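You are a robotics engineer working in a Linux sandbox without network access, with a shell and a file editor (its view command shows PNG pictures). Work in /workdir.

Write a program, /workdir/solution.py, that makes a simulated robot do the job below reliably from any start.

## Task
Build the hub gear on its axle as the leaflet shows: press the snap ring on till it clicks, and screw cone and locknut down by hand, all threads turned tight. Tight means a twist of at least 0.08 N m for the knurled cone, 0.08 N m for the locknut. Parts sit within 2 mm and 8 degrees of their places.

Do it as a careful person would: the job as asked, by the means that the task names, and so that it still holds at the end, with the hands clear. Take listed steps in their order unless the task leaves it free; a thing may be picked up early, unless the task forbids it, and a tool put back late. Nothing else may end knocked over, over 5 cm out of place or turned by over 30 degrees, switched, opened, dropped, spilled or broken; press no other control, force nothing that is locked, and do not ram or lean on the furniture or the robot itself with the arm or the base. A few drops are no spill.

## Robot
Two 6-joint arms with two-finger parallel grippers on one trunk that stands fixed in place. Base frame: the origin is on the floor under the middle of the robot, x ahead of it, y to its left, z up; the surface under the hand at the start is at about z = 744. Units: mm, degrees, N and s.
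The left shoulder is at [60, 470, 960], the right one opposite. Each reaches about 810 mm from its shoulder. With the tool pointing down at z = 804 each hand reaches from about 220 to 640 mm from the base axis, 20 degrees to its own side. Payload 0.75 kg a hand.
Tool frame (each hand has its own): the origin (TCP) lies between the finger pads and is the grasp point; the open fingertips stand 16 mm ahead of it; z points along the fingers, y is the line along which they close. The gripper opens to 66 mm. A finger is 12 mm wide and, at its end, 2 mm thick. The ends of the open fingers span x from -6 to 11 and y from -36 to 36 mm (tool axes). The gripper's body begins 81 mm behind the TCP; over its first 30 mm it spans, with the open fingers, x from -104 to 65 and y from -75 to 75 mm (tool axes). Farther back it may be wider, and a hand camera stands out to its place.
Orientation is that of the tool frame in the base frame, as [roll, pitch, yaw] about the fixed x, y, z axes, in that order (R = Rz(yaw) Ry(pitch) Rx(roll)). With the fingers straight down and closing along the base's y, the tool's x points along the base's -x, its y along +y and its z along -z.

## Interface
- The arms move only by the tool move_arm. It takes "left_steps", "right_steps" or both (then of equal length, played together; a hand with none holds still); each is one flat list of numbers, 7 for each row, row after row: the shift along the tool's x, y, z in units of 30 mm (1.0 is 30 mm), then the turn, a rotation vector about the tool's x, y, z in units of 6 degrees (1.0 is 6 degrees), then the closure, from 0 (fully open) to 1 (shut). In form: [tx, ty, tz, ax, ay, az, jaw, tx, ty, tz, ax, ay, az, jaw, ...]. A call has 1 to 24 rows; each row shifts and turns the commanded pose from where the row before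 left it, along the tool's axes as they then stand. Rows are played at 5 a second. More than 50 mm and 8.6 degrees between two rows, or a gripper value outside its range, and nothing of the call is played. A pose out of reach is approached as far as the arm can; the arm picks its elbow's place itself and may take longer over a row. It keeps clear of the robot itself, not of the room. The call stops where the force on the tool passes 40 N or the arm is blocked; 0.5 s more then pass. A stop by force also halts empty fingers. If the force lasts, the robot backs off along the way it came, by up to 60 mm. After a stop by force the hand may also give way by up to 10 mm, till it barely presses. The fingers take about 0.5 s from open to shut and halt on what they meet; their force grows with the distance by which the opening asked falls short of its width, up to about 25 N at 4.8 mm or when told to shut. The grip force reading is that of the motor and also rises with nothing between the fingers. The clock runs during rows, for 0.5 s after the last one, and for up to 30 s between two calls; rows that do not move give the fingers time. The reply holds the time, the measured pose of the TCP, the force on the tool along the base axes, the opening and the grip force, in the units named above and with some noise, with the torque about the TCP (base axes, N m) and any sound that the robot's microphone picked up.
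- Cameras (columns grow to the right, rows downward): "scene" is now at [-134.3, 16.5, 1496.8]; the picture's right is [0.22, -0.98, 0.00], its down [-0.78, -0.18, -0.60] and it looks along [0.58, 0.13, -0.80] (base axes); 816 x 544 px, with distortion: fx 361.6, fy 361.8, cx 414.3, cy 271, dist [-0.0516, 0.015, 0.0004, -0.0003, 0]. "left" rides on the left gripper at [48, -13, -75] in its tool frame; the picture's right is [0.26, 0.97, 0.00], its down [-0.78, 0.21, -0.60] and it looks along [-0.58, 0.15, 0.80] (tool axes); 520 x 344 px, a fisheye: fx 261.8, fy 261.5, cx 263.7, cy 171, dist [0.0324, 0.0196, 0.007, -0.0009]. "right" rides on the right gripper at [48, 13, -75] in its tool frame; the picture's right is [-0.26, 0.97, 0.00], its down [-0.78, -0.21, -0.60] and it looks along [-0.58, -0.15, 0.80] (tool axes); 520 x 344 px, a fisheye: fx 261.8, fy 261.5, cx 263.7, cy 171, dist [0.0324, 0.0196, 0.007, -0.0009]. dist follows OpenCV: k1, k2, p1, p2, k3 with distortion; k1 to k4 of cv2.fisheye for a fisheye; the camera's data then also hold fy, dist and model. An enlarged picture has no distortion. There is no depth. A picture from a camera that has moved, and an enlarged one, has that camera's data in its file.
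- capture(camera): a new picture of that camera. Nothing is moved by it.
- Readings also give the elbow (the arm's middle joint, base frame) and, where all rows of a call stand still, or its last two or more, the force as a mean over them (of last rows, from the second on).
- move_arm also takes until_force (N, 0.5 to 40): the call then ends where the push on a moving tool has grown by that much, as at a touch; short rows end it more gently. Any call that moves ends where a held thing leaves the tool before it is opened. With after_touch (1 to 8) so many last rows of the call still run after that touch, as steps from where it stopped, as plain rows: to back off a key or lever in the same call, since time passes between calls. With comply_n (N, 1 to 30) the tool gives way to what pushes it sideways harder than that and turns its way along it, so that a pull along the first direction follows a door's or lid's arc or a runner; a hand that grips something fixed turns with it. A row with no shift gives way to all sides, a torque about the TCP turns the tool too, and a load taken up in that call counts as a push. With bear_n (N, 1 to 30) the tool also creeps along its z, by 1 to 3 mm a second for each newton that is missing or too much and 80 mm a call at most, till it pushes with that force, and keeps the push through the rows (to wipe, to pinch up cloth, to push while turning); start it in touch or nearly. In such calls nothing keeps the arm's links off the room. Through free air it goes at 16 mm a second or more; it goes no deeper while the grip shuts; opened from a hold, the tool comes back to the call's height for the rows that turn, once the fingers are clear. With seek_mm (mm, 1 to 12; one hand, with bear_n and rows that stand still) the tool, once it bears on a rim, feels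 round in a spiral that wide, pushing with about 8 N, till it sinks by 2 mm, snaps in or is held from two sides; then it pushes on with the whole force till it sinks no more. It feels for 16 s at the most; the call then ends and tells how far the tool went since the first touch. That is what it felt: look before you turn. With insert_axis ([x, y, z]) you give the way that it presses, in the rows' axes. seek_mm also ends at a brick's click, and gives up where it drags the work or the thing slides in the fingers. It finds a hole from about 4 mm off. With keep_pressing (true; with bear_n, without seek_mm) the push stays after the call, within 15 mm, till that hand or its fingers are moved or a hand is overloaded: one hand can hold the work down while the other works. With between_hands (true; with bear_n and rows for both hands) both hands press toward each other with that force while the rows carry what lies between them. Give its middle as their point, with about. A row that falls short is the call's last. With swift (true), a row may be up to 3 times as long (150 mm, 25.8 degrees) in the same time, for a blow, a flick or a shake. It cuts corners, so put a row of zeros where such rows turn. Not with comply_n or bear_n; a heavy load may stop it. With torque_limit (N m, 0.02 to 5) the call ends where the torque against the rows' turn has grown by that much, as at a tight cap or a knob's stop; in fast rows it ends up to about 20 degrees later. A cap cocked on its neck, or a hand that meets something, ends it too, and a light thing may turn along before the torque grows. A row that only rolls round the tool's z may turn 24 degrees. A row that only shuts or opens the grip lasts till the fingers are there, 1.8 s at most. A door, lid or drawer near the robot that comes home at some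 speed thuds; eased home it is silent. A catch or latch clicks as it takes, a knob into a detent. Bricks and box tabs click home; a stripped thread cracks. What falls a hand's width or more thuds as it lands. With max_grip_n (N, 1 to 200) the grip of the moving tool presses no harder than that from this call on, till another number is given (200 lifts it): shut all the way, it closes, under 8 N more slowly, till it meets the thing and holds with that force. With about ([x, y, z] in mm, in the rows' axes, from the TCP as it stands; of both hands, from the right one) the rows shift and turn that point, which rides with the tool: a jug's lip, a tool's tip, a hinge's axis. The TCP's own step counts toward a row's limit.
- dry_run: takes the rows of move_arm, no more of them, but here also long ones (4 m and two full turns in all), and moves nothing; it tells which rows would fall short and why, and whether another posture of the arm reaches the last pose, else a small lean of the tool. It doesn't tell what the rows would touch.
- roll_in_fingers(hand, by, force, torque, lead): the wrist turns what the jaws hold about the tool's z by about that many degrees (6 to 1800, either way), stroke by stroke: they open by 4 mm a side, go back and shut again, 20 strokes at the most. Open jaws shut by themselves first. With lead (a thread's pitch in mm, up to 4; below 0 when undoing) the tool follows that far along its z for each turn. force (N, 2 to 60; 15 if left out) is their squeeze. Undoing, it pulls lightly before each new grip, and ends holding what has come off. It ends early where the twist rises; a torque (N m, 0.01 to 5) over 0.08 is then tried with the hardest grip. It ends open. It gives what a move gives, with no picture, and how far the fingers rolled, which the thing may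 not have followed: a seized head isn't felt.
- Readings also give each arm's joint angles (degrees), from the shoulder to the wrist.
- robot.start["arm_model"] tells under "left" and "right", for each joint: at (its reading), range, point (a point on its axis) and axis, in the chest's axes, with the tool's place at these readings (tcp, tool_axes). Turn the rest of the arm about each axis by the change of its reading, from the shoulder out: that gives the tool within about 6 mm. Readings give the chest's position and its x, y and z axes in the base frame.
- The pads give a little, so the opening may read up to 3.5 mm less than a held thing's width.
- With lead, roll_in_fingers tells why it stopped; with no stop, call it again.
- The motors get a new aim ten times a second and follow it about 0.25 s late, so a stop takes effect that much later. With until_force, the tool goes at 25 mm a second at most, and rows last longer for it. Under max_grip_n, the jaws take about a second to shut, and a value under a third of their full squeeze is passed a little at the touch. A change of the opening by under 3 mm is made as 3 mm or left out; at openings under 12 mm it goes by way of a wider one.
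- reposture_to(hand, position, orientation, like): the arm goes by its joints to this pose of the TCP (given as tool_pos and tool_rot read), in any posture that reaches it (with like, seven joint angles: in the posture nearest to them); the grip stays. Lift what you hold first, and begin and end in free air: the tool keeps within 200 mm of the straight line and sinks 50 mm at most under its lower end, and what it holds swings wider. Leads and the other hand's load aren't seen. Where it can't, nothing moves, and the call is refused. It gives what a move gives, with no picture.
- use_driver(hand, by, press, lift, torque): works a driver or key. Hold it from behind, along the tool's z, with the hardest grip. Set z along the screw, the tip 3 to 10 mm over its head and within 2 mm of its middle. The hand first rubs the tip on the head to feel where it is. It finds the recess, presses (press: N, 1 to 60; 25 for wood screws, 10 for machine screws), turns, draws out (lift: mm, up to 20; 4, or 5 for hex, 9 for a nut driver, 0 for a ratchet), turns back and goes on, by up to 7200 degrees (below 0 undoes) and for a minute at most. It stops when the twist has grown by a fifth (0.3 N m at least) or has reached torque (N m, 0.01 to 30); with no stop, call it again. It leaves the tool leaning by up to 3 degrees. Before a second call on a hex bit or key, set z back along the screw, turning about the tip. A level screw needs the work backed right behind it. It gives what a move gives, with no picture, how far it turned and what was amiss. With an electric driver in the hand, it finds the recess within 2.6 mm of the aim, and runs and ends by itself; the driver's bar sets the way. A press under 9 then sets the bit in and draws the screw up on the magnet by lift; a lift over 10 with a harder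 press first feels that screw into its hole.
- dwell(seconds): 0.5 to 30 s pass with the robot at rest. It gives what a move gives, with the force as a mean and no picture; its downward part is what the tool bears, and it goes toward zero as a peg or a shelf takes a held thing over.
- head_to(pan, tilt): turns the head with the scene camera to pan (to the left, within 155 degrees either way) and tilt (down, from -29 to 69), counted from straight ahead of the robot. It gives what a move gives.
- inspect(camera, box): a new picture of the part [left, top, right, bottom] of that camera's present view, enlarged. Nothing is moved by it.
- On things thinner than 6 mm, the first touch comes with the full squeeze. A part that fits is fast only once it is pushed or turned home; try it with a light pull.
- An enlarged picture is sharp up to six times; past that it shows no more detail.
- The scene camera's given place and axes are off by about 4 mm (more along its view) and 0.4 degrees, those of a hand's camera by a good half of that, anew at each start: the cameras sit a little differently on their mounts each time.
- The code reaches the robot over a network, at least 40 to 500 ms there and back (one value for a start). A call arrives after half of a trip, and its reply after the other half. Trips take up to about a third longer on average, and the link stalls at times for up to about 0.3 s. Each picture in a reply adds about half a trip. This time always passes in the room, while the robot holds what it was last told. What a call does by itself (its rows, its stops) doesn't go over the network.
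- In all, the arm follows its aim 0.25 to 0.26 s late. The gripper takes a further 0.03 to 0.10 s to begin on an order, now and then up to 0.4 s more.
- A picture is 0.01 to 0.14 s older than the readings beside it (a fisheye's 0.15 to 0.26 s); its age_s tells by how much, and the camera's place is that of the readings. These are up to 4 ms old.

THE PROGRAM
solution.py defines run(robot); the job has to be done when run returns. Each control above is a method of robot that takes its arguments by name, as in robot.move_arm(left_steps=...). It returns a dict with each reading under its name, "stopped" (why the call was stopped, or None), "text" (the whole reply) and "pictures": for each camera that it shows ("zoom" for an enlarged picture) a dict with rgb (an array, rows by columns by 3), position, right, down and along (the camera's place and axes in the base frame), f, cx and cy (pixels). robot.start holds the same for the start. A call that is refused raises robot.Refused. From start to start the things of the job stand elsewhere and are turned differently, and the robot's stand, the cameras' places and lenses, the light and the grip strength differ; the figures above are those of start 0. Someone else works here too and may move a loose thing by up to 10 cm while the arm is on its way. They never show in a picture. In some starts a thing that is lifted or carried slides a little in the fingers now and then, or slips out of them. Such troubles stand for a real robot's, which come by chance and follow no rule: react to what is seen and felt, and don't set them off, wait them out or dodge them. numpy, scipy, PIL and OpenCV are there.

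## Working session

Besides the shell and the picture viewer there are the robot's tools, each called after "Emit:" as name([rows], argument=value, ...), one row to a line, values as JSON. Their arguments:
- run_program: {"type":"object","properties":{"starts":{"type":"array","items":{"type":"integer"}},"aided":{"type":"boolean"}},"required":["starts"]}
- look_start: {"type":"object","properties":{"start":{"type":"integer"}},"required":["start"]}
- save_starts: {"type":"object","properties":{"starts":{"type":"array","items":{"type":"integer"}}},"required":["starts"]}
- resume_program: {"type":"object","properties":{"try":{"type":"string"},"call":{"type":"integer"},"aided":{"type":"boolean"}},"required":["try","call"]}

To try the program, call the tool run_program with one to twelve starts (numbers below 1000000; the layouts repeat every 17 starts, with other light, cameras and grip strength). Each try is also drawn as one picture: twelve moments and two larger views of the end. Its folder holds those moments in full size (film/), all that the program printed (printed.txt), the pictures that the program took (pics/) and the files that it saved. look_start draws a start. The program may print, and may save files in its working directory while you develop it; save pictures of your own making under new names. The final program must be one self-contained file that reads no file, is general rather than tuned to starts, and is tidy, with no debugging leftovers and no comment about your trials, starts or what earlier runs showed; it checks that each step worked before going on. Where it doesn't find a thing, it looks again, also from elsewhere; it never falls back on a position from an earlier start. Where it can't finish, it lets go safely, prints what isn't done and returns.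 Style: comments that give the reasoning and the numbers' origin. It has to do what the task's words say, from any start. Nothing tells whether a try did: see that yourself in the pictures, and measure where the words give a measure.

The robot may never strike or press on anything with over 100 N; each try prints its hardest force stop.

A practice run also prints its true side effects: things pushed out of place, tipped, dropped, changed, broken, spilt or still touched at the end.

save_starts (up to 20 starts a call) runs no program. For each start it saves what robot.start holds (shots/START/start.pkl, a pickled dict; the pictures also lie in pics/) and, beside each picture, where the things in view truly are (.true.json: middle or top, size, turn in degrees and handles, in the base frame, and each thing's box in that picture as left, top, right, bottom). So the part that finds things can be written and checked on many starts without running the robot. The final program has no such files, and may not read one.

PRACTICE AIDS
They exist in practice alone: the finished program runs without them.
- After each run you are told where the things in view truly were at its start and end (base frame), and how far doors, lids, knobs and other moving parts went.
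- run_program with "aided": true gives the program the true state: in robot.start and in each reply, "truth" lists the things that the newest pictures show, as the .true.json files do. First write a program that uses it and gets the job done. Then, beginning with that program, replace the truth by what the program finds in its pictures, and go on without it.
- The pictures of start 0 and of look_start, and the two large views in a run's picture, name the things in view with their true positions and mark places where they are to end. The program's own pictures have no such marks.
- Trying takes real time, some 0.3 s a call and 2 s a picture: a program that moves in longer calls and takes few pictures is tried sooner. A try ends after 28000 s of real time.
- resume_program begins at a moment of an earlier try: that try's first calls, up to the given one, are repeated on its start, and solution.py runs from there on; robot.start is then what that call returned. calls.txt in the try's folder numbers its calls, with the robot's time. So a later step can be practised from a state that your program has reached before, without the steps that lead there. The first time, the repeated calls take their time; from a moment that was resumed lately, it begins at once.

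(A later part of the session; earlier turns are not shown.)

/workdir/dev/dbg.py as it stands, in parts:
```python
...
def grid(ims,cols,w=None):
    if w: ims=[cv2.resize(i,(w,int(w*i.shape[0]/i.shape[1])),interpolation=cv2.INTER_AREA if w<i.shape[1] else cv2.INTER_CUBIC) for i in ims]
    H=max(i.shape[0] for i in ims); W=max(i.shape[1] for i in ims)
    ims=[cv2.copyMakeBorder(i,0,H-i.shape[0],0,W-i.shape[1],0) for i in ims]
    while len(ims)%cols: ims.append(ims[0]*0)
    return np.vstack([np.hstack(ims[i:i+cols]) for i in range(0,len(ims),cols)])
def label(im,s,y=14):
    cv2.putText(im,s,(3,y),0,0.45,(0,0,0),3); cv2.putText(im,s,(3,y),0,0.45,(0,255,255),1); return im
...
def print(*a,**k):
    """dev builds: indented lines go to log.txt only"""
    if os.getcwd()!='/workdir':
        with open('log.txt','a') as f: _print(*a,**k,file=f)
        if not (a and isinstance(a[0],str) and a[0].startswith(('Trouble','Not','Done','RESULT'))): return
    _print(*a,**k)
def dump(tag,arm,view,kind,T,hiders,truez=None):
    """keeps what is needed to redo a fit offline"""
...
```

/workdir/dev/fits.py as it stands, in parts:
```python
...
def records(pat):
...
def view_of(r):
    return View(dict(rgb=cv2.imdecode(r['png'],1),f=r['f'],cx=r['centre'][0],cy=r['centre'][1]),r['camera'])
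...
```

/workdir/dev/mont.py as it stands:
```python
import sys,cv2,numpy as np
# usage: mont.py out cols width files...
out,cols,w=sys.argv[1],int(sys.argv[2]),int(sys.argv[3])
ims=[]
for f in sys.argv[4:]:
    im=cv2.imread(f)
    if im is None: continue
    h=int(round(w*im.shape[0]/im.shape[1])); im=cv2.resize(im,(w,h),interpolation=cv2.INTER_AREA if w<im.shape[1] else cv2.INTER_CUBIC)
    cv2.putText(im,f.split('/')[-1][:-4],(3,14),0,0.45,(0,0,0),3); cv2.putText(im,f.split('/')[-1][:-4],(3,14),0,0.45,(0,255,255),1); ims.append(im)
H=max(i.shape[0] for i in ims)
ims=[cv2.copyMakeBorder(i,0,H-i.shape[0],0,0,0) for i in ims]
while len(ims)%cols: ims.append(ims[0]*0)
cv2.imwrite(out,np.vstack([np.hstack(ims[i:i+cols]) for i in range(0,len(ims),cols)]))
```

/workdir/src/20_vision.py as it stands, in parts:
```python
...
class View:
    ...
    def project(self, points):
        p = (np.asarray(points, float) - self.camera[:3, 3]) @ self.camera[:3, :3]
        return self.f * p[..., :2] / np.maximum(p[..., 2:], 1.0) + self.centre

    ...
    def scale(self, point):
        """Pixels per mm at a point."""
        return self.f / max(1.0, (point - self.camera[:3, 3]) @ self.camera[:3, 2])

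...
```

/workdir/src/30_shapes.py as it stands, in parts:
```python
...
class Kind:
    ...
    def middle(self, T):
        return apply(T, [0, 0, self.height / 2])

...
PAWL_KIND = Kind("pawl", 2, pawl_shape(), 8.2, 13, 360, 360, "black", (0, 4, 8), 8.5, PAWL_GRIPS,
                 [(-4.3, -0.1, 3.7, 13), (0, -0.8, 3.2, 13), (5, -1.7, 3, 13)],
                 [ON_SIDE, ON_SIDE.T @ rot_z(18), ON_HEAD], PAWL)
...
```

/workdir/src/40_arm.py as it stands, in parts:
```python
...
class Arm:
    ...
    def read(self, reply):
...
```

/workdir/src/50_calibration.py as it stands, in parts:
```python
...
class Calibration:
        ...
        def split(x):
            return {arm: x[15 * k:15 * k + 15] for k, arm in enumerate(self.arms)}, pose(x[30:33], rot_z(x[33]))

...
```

```bash
cd /workdir; cat dev/fits.py dev/core.py dev/ed.py dev/off.py dev/sumry.py; echo ------; cat dev/x47.py; echo -----; cat dev/s7.py; echo ----; cat dev/x43.py
```

```text
"""loads the fit dumps of runs; each record gets view, kind, hiders and the true z where it is known"""
import glob,pickle,sys
exec(open('/workdir/dev/core.py').read())
KN={k.name:k for k in KINDS}
STACK={'planet carrier':[35],'planet pin':[38],'planet gear':[45],'gear ring':[45],'pawl':[62],'bronze clutch':[62],'ball ring':[62],'ball cage':[29,78],'sprocket driver':[76],'dust ring':[88],'three-lug sprocket':[91],'snap ring':[95.7],'knurled cone':[],'locknut':[]}
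def records(pat):
    for d in sorted(glob.glob(f'/workdir/runs/{pat}')):
        try: f=open(d+'/fits.pkl','rb')
        except: continue
        rest=None; first=False; mat=744.0; n=0
        while True:
            try: r=pickle.load(f)
            except EOFError: break
            r['run']=d.split('/')[-1]; k=r['K']=KN[r['kind']]; r['z']=None; r['n']=n; n+=1
            if r['tag']=='loose':
                mat=r['truez']; opts=[0]+[p[4] for p in PEGS if p[0] is k][:1]
                z=min(opts,key=lambda o:abs(mat+o-r['T'][2,3]))
                rest=None
                if lean_of(r['T'])<2.5 and abs(mat+z-r['T'][2,3])<3.5: r['z']=mat+z; rest=r['z']-r['T'][2,3]
                first=True
            elif r['tag']=='held':
                if first and rest is not None: r['z']=r['truez']+rest
                first=False
            elif STACK[k.name]:
                z=min(STACK[k.name],key=lambda o:abs(mat+o-r['T'][2,3]))
                if abs(mat+z-r['T'][2,3])<2.5: r['z']=mat+z
            yield r
def view_of(r):
    return View(dict(rgb=cv2.imdecode(r['png'],1),f=r['f'],cx=r['centre'][0],cy=r['centre'][1]),r['camera'])
def hiders_of(r):
    return [(AXLE if s=='axle' else fingers_shape(s[1]) if isinstance(s,tuple) else KN[s].shape,P,g) for s,P,g in r['hiders']]
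import glob,os
for _f in sorted(glob.glob('/workdir/src/[0-9]*.py'))+['/workdir/dev/dbg.py']:
    exec(compile(open(_f).read(),_f,'exec'))
def sub(p,*pairs):
    p='/workdir/src/'+p; s=open(p).read()
    for a,b in pairs:
        assert s.count(a)==1,(p,a,s.count(a))
        s=s.replace(a,b)
    open(p,'w').write(s)
def swap(p,a,b,new):
    """replace from a up to (not including) b"""
    p='/workdir/src/'+p; s=open(p).read(); i=s.index(a); j=s.index(b,i+1) if b else len(s)
    open(p,'w').write(s[:i]+new+s[j:])
exec(open('/workdir/dev/core.py').read())
class _R: start={}; Refused=Exception
def load_ck(p): return restore(Counted(_R()),p)
import sys,glob,re
# compact per-part summary of runs
for d in sorted(glob.glob(f'/workdir/runs/{sys.argv[1]}_start*')):
    L=open(d+'/log.txt').read().split('\n'); out=[]; cur=None
    for l in L:
        if m:=re.match(r'  pick (.*) (left|right) cost (\S+) b (\d+) tilt (\S+)',l): cur=[m[1].split()[-1] if 'ring' not in m[1] and 'gear' not in m[1] else m[1].replace(' ',''),m[2][0],0,'']; out.append(cur)
        elif 'attempt' in l and cur: cur[2]+=1
        elif (m:=re.match(r'    check .* score (\S+) \[\s*\S+\s+\S+\s+(\S+)',l)) and cur: cur[3]=f'({m[1][1:]},{float(m[2]):.1f})'
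        elif re.match(r'Trouble|NOT SEATED|  turn|\w*Error|<run_path>|Not done|Done',l): out.append('<'+l.replace('Trouble: ','').replace('. Looking at the bench again.','').replace('; the commanded pose is now the measured one','').strip()[:110]+'>')
    print(d.split('/')[-1],' '.join(o if isinstance(o,str) else f'{o[0]}:{o[1]}{o[2]}'+(o[3] if len(sys.argv)>2 else '') for o in out))
------
def run(robot):
    robot = Counted(robot)
    job = Job(robot)
    try:
        job.survey=lambda:None
        job.start()
        del job.survey
        checkpoint(robot,job,'00')
        axle=job.bench.axle
        for arm in job.arms:
            job.take(arm)
            b=heading(axle[:3,3]-SHOULDERS[arm.side])
            for roll in (0,50,100,150,-50,-100,-150):
              for lean,h in ((14,82),(0,120),(26,140)):
                R=rot(-lean*polar(1,b+90))@hand_rotation(b+roll,0)
                T=pose(apply(axle,[0,0,h])-R@PADS,R)
                if arm.room(T)<2 or job.bench.clearance(apply(T,hand_points(40))[None])[0]<4: continue
                job.travel(arm,T,40,rest=2)
                view = arm.look(apply(axle, [[x, y, 0] for x, y in rectangle(32, 32)] + [[0, 0, AXLE_TOP]]), 4)
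                if view is None: continue
                dump(('stand',roll,lean,h,arm.q),arm,view,CAGE,axle,arm.hiders(1.5))
        print('Done')
    except Exception:
        import traceback; print('Not done'); print(traceback.format_exc())
-----
exec(open('/workdir/dev/off.py').read())
out=pickle.load(open('dev/s5.pkl','rb'))
st=pickle.load(open('shots/0/start.pkl','rb'))
m=st['arm_model']['right']; print(m.keys()); j=m['joints'][-1] if 'joints' in m else None; print(j, m['tcp'], m['tool_axes'])
if j: print('tcp from roll axis (tool axes)', np.array(m['tool_axes'])@(np.array(m['tcp'])-j['point']), np.array(m['tool_axes'])@j['axis'])
for run,views in out.items():
    job=load_ck(f'runs/{run}/ck/00.pkl'); A={a.side:a for a in job.arms}
    c=Calibration(job.arms,job.bench.axle); c.first_guess=pose([*job.bench.axle[:2,3],744],job.bench.axle[:3,:3])
    fingers=[(A[s],T) for s,T in job.stands[1]]
    old=[(A[s],q,T) for s,q,T in job.stands[0]]
    new=[(A[s],q,T) for s,q,T,_,sh in views if sh>0.75]
    c.stands=new+[o for o in old if not any(n[0] is o[0] for n in new)]
    c.solve(); c.solve()
    res=np.array([pose_step(a.true_pose(q)@a.mount()@T@pose([0,0,50]),c.axle@pose([0,0,50])) for a,q,T in new])
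    print(run,c.axle[:3,3],'rms new',res.std(0))
    for a in job.arms: print('  ',a.side,a.errors, 'fingers',np.mean([pose_step(a.mount()@T@pose(PADS),pose(PADS)) for b,T in fingers if b is a],0))
----
def run(robot):
    robot=Counted(robot); job=restore(robot,'/workdir/runs/041_start26/ck/fcone.pkl')
    c=job.top(CONE); c.T[2,3]-=1
    try:
        for k,(kind,seats) in enumerate(job.steps()):
            if kind in (NUT,):
                job.build(kind,seats); checkpoint(robot,job,'f'+kind.name.split()[-1])
        for a in job.arms: job.park(a)
    except Trouble as t: print('Trouble',t)
```

```bash
cd /workdir; grep -H "    held " runs/04[5-7]_start*/log.txt | python3 -c "
import sys,re
import numpy as np
for l in sys.stdin:
    m=re.search(r'held (.*) score (\S+) w (\S+) \[(.*)\]',l)
    if not m: continue
    v=np.array(m[4].split(),float)
    if np.abs(v[:3]).max()>1.8 or np.abs(v[3:5]).max()>4: print(l.split('/')[1],m[1],m[2],m[3],v)
"; grep -c "    held " runs/04[5-7]_start*/log.txt
```

```text
045_start30 pawl 0.76 13.7 [-0.89 -0.33  2.01  0.06  0.14  0.13]
045_start30 ball cage 0.81 29.4 [ 1.32  0.01  2.23 -0.17  1.85 -0.48]
045_start31 pawl 0.68 13.9 [ 0.95  0.95  0.13 -4.1   8.09 -0.27]
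045_start31 pawl 0.86 13.9 [-0.51  0.32  4.02  0.89  8.17  1.04]
045_start32 pawl 0.77 13.8 [ 1.23 -0.05  1.33 -0.1   9.7  -0.16]
045_start32 snap ring 0.86 40.0 [-0.03 -0.05  1.86  0.05  2.78 -0.01]
045_start33 pawl 0.76 13.9 [ -2.49  -0.37   2.42   0.83 -10.02  -1.35]
045_start34 three-lug sprocket 0.88 55.4 [ 0.11 -0.01 -0.12  0.06  4.59 -0.27]
045_start34 three-lug sprocket 0.85 55.4 [ 0.12 -0.01 -0.12  0.09  5.69 -0.29]
045_start35 planet pin 0.70 4.8 [ 1.23 -0.   -0.46 -0.04  4.83 -0.07]
045_start35 pawl 0.78 14.0 [ 0.32 -0.63  3.06 -0.1   9.23  0.1 ]
045_start35 ball ring 0.66 57.7 [ 1.29  0.01 -0.55 -0.01  6.36  0.02]
045_start37 pawl 0.71 13.8 [ 0.54 -0.3   0.7   0.79  7.82  2.41]
047_start30 pawl 0.83 13.7 [-1.62 -0.34  4.33 -0.57  5.67  0.39]
047_start30 pawl 0.71 13.7 [-0.02 -0.74 -2.48  4.43 -9.43  1.05]
047_start31 planet pin 0.55 4.8 [ 1.95 -0.45 -0.79  0.5   8.48 -0.56]
047_start31 planet pin 0.71 4.8 [-2.42  0.53  0.93 -1.39 -7.28  0.06]
047_start31 pawl 0.78 13.9 [0.35 0.16 1.28 0.73 7.8  1.78]
047_start33 ball cage 0.91 29.6 [-0.37 -0.   -0.38 -0.14 -6.31 -0.01]
047_start33 gear ring 0.85 56.4 [4.17 0.04 8.25 0.07 4.17 0.38]
047_start33 pawl 0.69 13.8 [-2.39 -1.11  5.88 -0.8   4.9   0.48]
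047_start33 pawl 0.68 13.8 [-1.3  -0.65  3.66 -1.19  5.83  0.39]
047_start33 pawl 0.72 13.8 [ 1.36  0.22 -2.12  2.27  1.85  1.72]
047_start34 planet carrier 0.93 56.9 [ 0.15 -0.    2.71 -0.21 -0.05 -2.57]
047_start35 planet carrier 0.87 57.1 [-0.49 -0.02 -0.31  0.05 -5.02  0.62]
047_start35 three-lug sprocket 0.72 56.0 [ 0.13  0.01 -0.11 -0.23  5.55  0.31]
047_start35 three-lug sprocket 0.65 55.7 [ 0.14  0.   -0.46 -0.3   4.87 -0.16]
047_start35 three-lug sprocket 0.63 55.7 [ 0.14  0.01 -0.57 -0.37  5.77 -0.13]
047_start37 planet carrier 0.85 57.0 [-0.6  -0.02 -0.36 -0.06 -5.43  0.79]
runs/045_start30/log.txt:55
runs/045_start31/log.txt:57
runs/045_start32/log.txt:68
runs/045_start33/log.txt:67
runs/045_start34/log.txt:61
runs/045_start35/log.txt:91
runs/045_start36/log.txt:45
runs/045_start37/log.txt:34
runs/046_start30/log.txt:0
runs/046_start31/log.txt:0
runs/046_start32/log.txt:0
runs/046_start34/log.txt:0
runs/046_start35/log.txt:0
runs/047_start30/log.txt:73
runs/047_start31/log.txt:65
runs/047_start33/log.txt:61
runs/047_start34/log.txt:81
runs/047_start35/log.txt:89
runs/047_start37/log.txt:10
```

```bash
cd /workdir; cat dev/s5.py; ls -la runs/04[6-8]_start*/fits.pkl
```

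```text
exec(open('/workdir/dev/fits.py').read())
exec(open('/workdir/dev/off.py').read().split('\n',1)[1])
data=pickle.load(open('dev/s2.pkl','rb'))
out={}
for r,Tp,Tt in data:
    v=view_of(r); h=hiders_of(r)
    fit=refine([(v,h)],AXLE,Tp,spread(2,0.5,0.5,2),r['T'],reaches=(12,10,8,6,4,3,2,2))
    out.setdefault(r['run'],[]).append((r['side'],r['tag'][4],inverse(v.camera)@fit.T,r['tag'][1:4],fit.share))
pickle.dump(out,open('dev/s5.pkl','wb'))
print([round(x[4],2) for v in out.values() for x in v])
-rw-r--r-- 1 agent agent 20526855 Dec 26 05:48 runs/046_start30/fits.pkl
-rw-r--r-- 1 agent agent 29473863 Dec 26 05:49 runs/046_start31/fits.pkl
-rw-r--r-- 1 agent agent 27202131 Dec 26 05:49 runs/046_start32/fits.pkl
-rw-r--r-- 1 agent agent 17433297 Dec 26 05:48 runs/046_start34/fits.pkl
-rw-r--r-- 1 agent agent 26499903 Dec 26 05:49 runs/046_start35/fits.pkl
-rw-r--r-- 1 agent agent 62771699 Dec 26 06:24 runs/047_start30/fits.pkl
-rw-r--r-- 1 agent agent 54203885 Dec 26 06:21 runs/047_start31/fits.pkl
-rw-r--r-- 1 agent agent 36995345 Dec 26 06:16 runs/047_start33/fits.pkl
-rw-r--r-- 1 agent agent 59236054 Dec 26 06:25 runs/047_start34/fits.pkl
-rw-r--r-- 1 agent agent 63992634 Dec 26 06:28 runs/047_start35/fits.pkl
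-rw-r--r-- 1 agent agent  4414425 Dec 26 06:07 runs/047_start37/fits.pkl
-rw-r--r-- 1 agent agent 11748356 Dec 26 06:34 runs/048_start31/fits.pkl
-rw-r--r-- 1 agent agent 11940001 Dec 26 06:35 runs/048_start33/fits.pkl
-rw-r--r-- 1 agent agent 11845619 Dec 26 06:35 runs/048_start34/fits.pkl
-rw-r--r-- 1 agent agent  7344053 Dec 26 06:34 runs/048_start37/fits.pkl
```

```bash
cd /workdir; grep -n "pawl" runs/047_start33/log.txt | head -40; ls runs/047_start33/dbg | grep pawl | head -30; ls runs/047_start31/dbg | grep pawl
```

```text
3:   lost ['ball cage', 'ball cage', 'planet carrier', 'planet pin', 'planet pin', 'planet pin', 'planet gear', 'planet gear', 'planet gear', 'gear ring', 'pawl', 'pawl', 'bronze clutch', 'ball ring', 'sprocket driver', 'dust ring', 'three-lug sprocket', 'snap ring', 'knurled cone', 'locknut']
19:   found pawl 1.13 [36.73 65.69 -0.04] 124 1
21:   found pawl 1.02 [-105.22  -73.88   -0.03] -109 0
275:  choose pawl direct 4.2 pick 2.0 seat 2.2 lean 0
276:    loose pawl score 0.82 lean 1 [-0.98 -1.32 -1.48] [ 326.15 -108.79  743.74]
277:  pick pawl right cost 4.5 b 270 tilt -16 turn 0 lift 0.0 slope 0
281:    held pawl score 0.78 w 13.8 [-0.3   0.11  0.45 -0.35 -0.07  0.06]
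282:    held pawl score 0.81 w 13.8 [-0.02  0.01 -0.04 -0.05  0.01  0.02]
287:    held pawl score 0.80 w 13.8 [-0.03 -0.    0.17 -0.13  0.14  0.1 ]
292:    held pawl score 0.79 w 13.8 [ 0.04 -0.06 -0.18  0.33 -0.14  0.3 ]
293:    check pawl score 0.83 [ 0.29  0.12  2.47 -0.24 -0.87  0.3 ]
295:  choose pawl direct inf pick 1.5 seat 1.6 lean 1
296:    loose pawl score 0.89 lean 1 [ 0.71 -0.45 -1.96] [471.99  29.37 743.25]
297:  pick pawl left cost 2.5 b 180 tilt 14 turn 0 lift 0.0 slope 0
301:    held pawl score 0.71 w 5.2 [-0.67 -0.09  0.76 -0.45 -0.67  0.06]
302:    held pawl score 0.75 w 5.2 [-1.2  -0.    0.18 -1.14  0.42 -1.27]
307:  choose pawl direct 2.5 pick 0.8 seat 1.6 lean 0
308:    loose pawl score 0.83 lean 0 [ 0.31  0.37 -1.15] [307.02 -30.32 744.15]
309:  pick pawl right cost 2.5 b 270 tilt 8 turn 0 lift 0.0 slope 0
313:    held pawl score 0.69 w 13.8 [-2.39 -1.11  5.88 -0.8   4.9   0.48]
314:    held pawl score 0.64 w 13.8 [ 0.03  0.08 -0.04 -0.24 -0.05  0.1 ]
319:    held pawl score 0.50 w 13.8 [ 0.07  0.26 -0.23 -0.11  0.09  0.03]
320:    check pawl score 0.69 [ 0.32 -0.19 -0.01  0.93  2.45  0.32]
321:    check pawl score 0.78 [-2.11 -1.29  4.31 -2.6  -1.87 -2.32]
322:NOT SEATED pawl
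324:  choose pawl direct 3.1 pick 1.6 seat 1.5 lean 3
325:    loose pawl score 0.73 lean 2 [-1.82  2.51  2.89] [411.44 -33.65 811.88]
326:  pick pawl right cost 2.7 b 270 tilt 14 turn 0 lift 0.0 slope 0
330:    held pawl score 0.70 w 13.8 [-0.41 -0.24  1.44  0.71  0.47  0.69]
331:    held pawl score 0.68 w 13.8 [-1.3  -0.65  3.66 -1.19  5.83  0.39]
336:    held pawl score 0.72 w 13.8 [ 1.36  0.22 -2.12  2.27  1.85  1.72]
337:    held pawl score 0.69 w 13.8 [-0.81 -0.17  1.01  0.77 -1.4   0.31]
342:    held pawl score 0.70 w 13.8 [-0.33 -0.24  0.88  0.91  0.74  0.52]
347:    held pawl score 0.69 w 13.8 [ 0.18  0.03 -0.19 -0.54  0.65 -1.43]
348:    check pawl score 0.35 [-0.04  0.06 -4.4   0.55  0.53 -3.7 ]
349:    check pawl score 0.25 [-0.21 -0.19 -0.95  0.22 -0.59 11.95]
350:NOT SEATED pawl
351:Trouble: the pawl is not seen in its place.
353:   lost ['pawl']
357:   examine [ 607.28 -654.67  749.26] [('pawl', 0.55, 49, 35)]
119_far-pawl.jpg
120_held-pawl.jpg
121_held-pawl.jpg
123_held-pawl.jpg
125_held-pawl.jpg
126_check-pawl.jpg
127_far-pawl.jpg
128_held-pawl.jpg
129_held-pawl.jpg
130_far-pawl.jpg
131_held-pawl.jpg
132_held-pawl.jpg
134_held-pawl.jpg
135_check-pawl.jpg
136_check-pawl.jpg
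137_far-pawl.jpg
138_held-pawl.jpg
139_held-pawl.jpg
141_held-pawl.jpg
142_held-pawl.jpg
144_held-pawl.jpg
146_held-pawl.jpg
147_check-pawl.jpg
148_check-pawl.jpg
083_far-pawl.jpg
084_held-pawl.jpg
085_held-pawl.jpg
087_held-pawl.jpg
088_check-pawl.jpg
089_far-pawl.jpg
090_held-pawl.jpg
091_held-pawl.jpg
092_far-pawl.jpg
093_held-pawl.jpg
094_held-pawl.jpg
096_held-pawl.jpg
097_check-pawl.jpg
```

```bash
cd /workdir; d=runs/047_start33/dbg; python3 dev/mont.py m0.jpg 4 480 $d/119* $d/120* $d/127* $d/128* $d/130* $d/131* $d/132* $d/134* $d/137* $d/138* $d/139* $d/141*
```

```text
(no output)
```

View /workdir/m0.jpg

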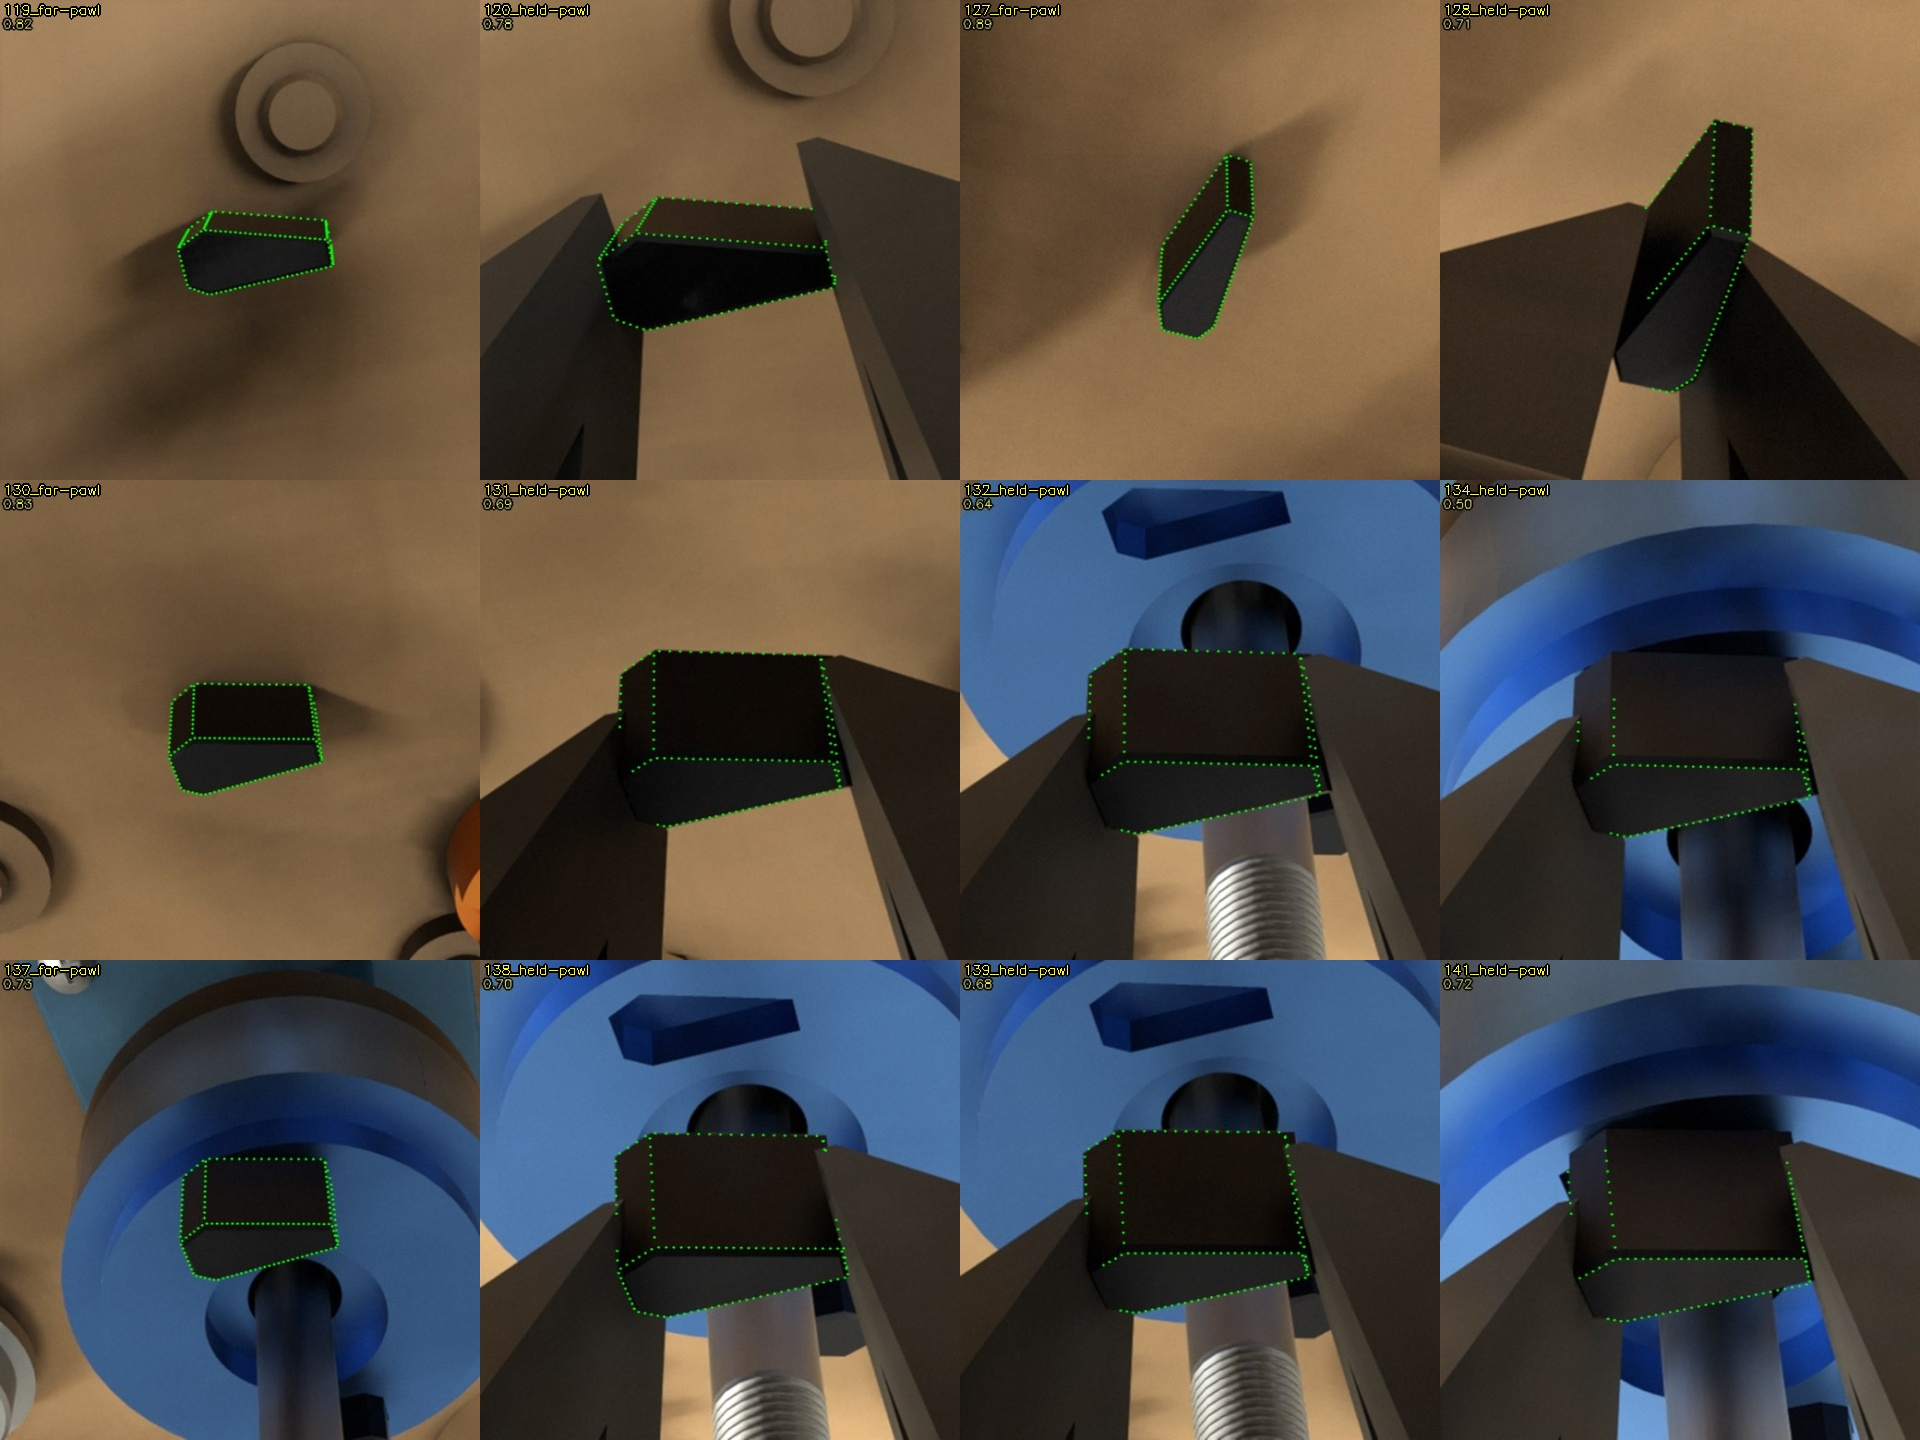

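```bash
cd /workdir; cat > dev/p1.py <<'E'
exec(open('/workdir/dev/fits.py').read())
R=[r for r in records('04[67]_*') if r['kind']=='pawl']
print(len(R),[(t,sum(r['tag']==t for r in R)) for t in ('loose','held','check','examine')])
pickle.dump([{k:v for k,v in r.items() if k!='K'} for r in R],open('dev/p1.pkl','wb'))
ims=[]
for r in [r for r in R if r['tag']=='held'][::3][:12]:
    v=view_of(r); c=v.project(PAWL_KIND.middle(r['T'])); s=v.scale(r['T'][:3,3])*11
    im=cv2.getRectSubPix(v.rgb[:,:,::-1].copy(),(int(2*s),int(2*s)),tuple(c))
    im=np.clip(255*(im/110)**0.55,0,255).astype(np.uint8)
    ims.append(label(cv2.resize(im,(480,480),interpolation=cv2.INTER_CUBIC),f"{r['run']} {r['n']} {v.scale(r['T'][:3,3]):.1f}"))
cv2.imwrite('m0.jpg',grid(ims,4))
E
python3 dev/p1.py
```

```text
110 [('loose', 39), ('held', 52), ('check', 15), ('examine', 4)]
```

View /workdir/m0.jpg

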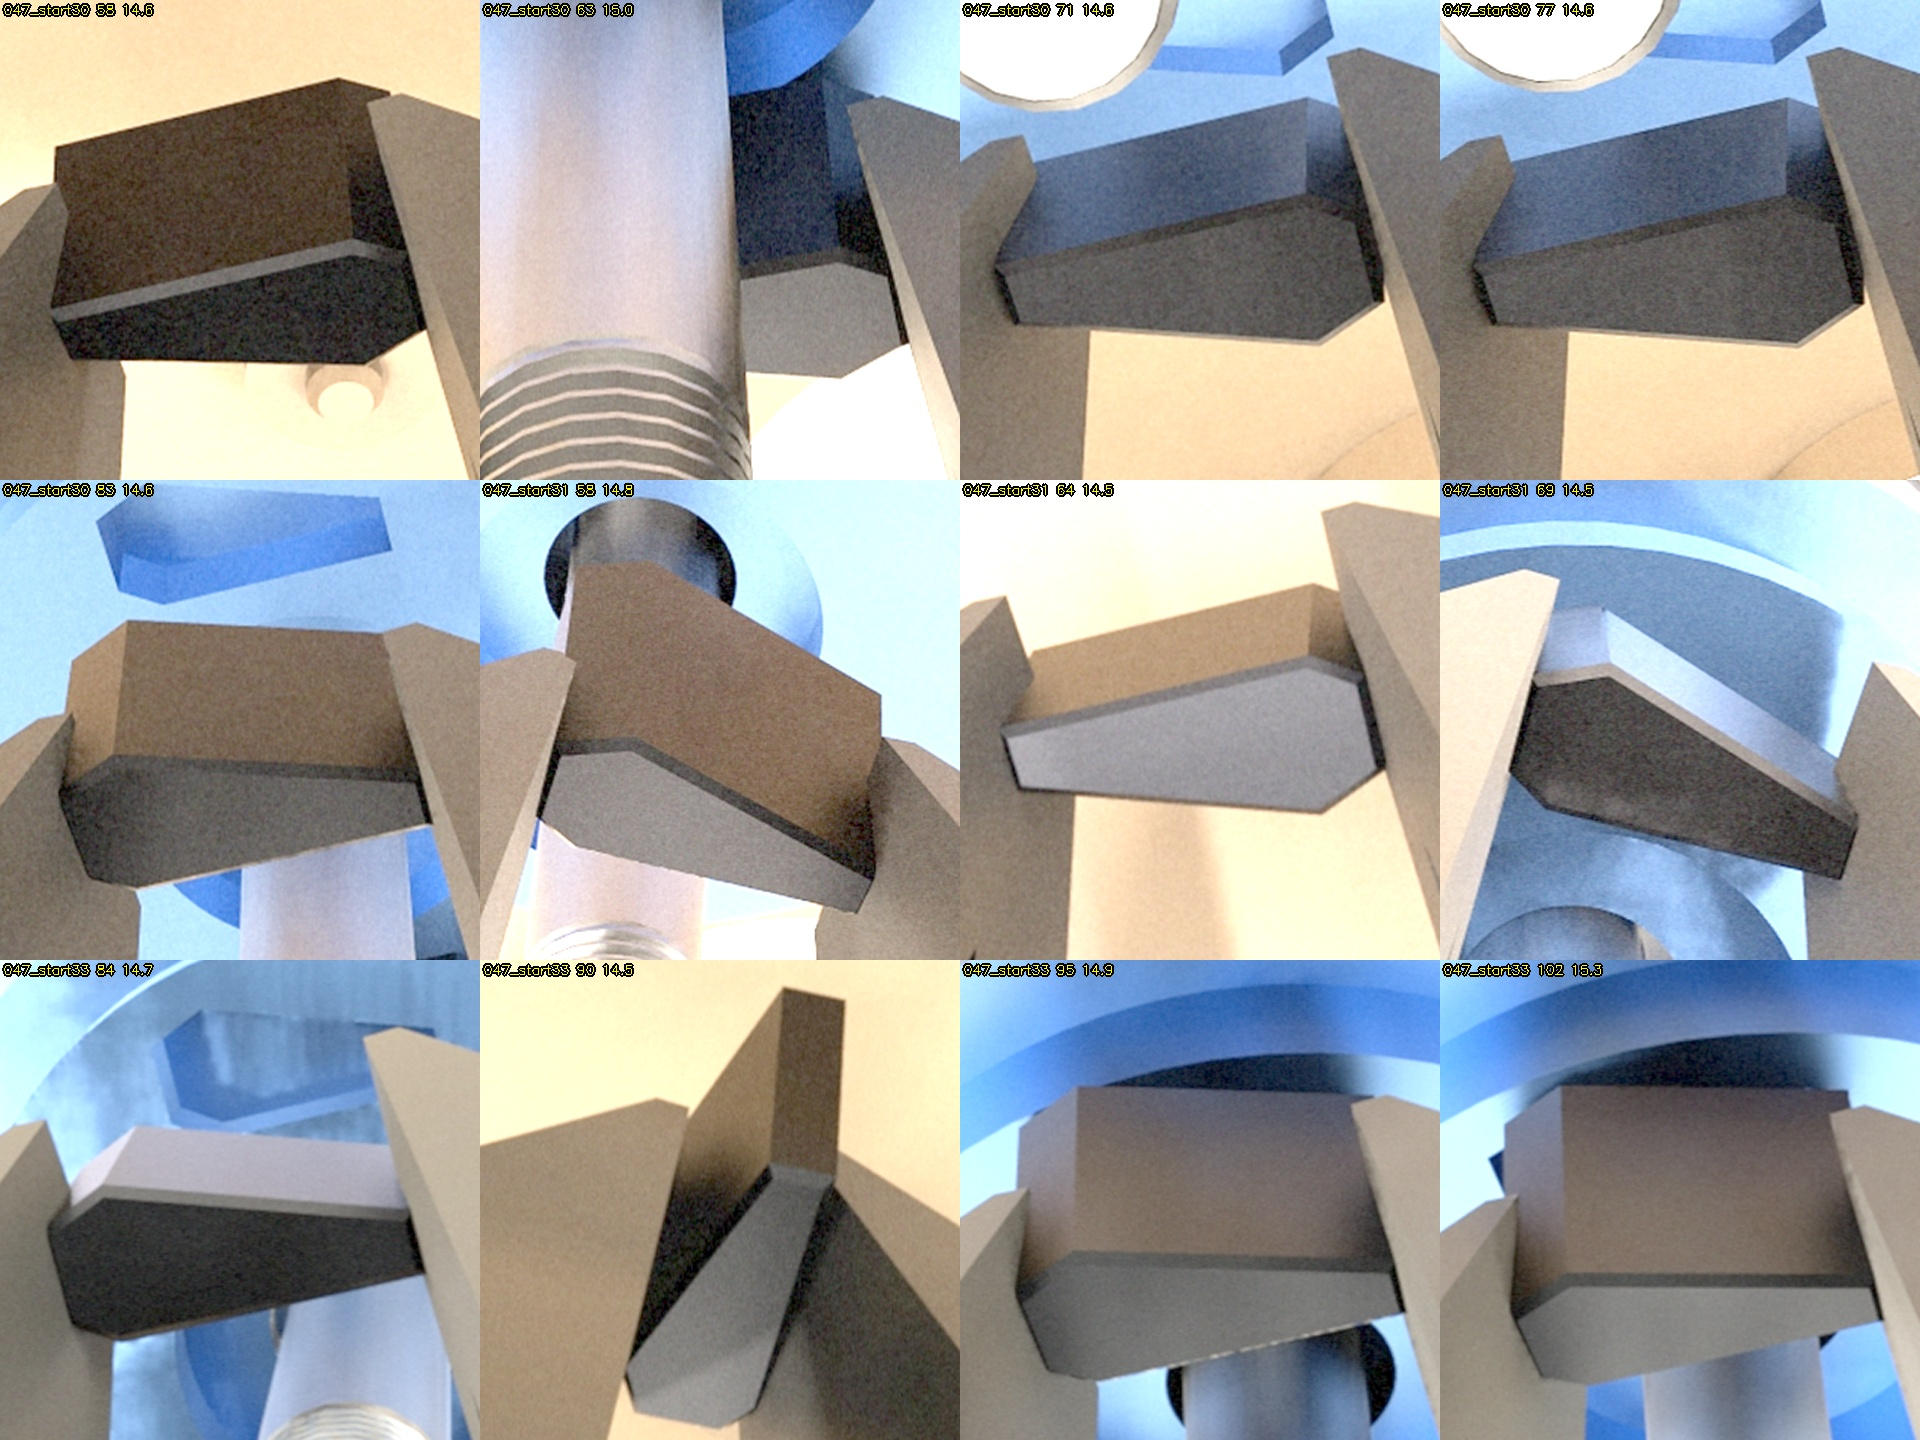

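```bash
cd /workdir; cat dev/ba.py; ls -t dev/*.py | head -30; cat dev/c5.py | head -60
```

```text
from core import *
def bundle(model,P,items,free,reaches=(6,4,3,2,2,1.5,1.5),prior=None,psig=2.0,verbose=True):
    """items: dicts with view,T (object pose), optional others, prior, expected, group-free."""
    P=dict(P); P0=dict(P)
    for reach in reaches:
        S=model(P); Sd=[model(dict(P,**{k:P[k]+1e-3})) for k in free]
        H=np.eye(len(free))/psig**2; g=-np.array([P[k]-P0[k] for k in free])/psig**2; keep=[]
        for it in items:
            T=it['T']; Js=[];offs=[];sts=[]
            for v,oth in it['sights']:
                eye=apply(inverse(T),v.camera[:3,3]); p,t,tag=S.edges(eye)
                m=~S.hides(p,eye,-0.08); pw=apply(T,p); tw=t@T[:3,:3].T
                for o,pl,gr in oth: m&=~o.hides(apply(inverse(pl),pw),apply(inverse(pl),v.camera[:3,3]),gr)
                px,n=v.normals(pw,tw); m&=v.inside(px)
                if m.sum()<5: continue
                off,st=nearest_edges(v,px[m],n[m],reach)
                rate=np.stack([((v.project(pw[m]+0.01*e)-px[m])*n[m]).sum(1)/0.01 for e in np.eye(3)],1)
                Jp=np.hstack([rate,np.cross(pw[m]-T[:3,3],rate)*DEG]); Jq=[]
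                for s in Sd:
                    p2=s.edges(eye)[0]
                    Jq.append(((v.project(apply(T,p2[m]))-px[m])*n[m]).sum(1)/1e-3 if len(p2)==len(p) else np.zeros(m.sum()))
                Js.append(np.hstack([Jp,np.array(Jq).T])); offs.append(off); sts.append(st)
            if not Js: continue
            J=np.vstack(Js); off=np.concatenate(offs); st=np.concatenate(sts)
            w=st**2/(st**2+6)*np.clip(1-(off/(reach*1.0))**2,0,1)**2/1.0
            A=J.T@(J*w[:,None]); b=J.T@(w*off); pr=it.get('prior',spread(20,5,5) if prior is None else prior)
            A[:6,:6]+=pr; b[:6]-=pr@pose_step(T,it.setdefault('expected',T))
            Ai=np.linalg.inv(A[:6,:6]); H+=A[6:,6:]-A[6:,:6]@Ai@A[:6,6:]; g+=b[6:]-A[6:,:6]@Ai@b[:6]; keep.append((it,Ai,A[:6,6:],b[:6]))
            it['share']=float(((np.abs(off)<1)&(st>1.5)).mean())
        d=np.linalg.solve(H,g)
        for k,x in zip(free,d): P[k]+=x
        for it,Ai,B,b in keep: it['T']=stepped(it['T'],Ai@(b-B@d))
    sd=np.sqrt(np.diag(np.linalg.inv(H)))
    if verbose: print(', '.join('%s=%.2f(%.2f)'%(k,P[k],s) for k,s in zip(free,sd)),'share %.2f'%np.mean([i.get('share',0) for i in items]))
    return P
def rect(a,b): return np.array([[a,b],[-a,b],[-a,-b],[a,-b]],float)
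def gear_outline(n,root,tip,wroot,wtip,phase):
    out=[]
    for k in range(n):
        a=phase+k*360/n
        for r,w in ((root,-wroot),(tip,-wtip),(tip,wtip),(root,wroot)): out.append(polar(r,a+w/2/r/DEG)[:2])
    return np.array(out)
dev/p1.py
dev/s8.py
dev/s7.py
dev/s6.py
dev/s5.py
dev/s4.py
dev/s3.py
dev/s2.py
dev/x47.py
dev/s1.py
dev/dbg.py
dev/mv.py
dev/x46.py
dev/fits.py
dev/x45.py
dev/x43.py
dev/x44.py
dev/x42.py
dev/x41.py
dev/x40.py
dev/ed.py
dev/f1.py
dev/x34.py
dev/x33.py
dev/x32.py
dev/a32.py
dev/a31.py
dev/x31.py
dev/x30.py
dev/sumry.py
import pickle,numpy as np
np.set_printoptions(suppress=True,precision=2,linewidth=200)
out=pickle.load(open('runs/023_start0/log.pkl','rb'))
E=np.array([o['rec'] for o in out if o['cycle']%3!=1]); g=np.array([.8,.8,.8,.6,.6,.6,.6])
U=E.copy(); U[:,1:]+=np.cumsum(E[:,:-1]*g[None,:,None],1)
for ax,n in enumerate('rtz'):
    u=U[:,:,ax]; print(n,'mean',u.mean(0),'sd',u.std(0))
    for k in (1,2,3):
        A=np.c_[u[:,:k],np.ones(len(u))]; c=np.linalg.lstsq(A,u[:,k],rcond=None)[0]; print('  ',k,c,(u[:,k]-A@c).std())
```

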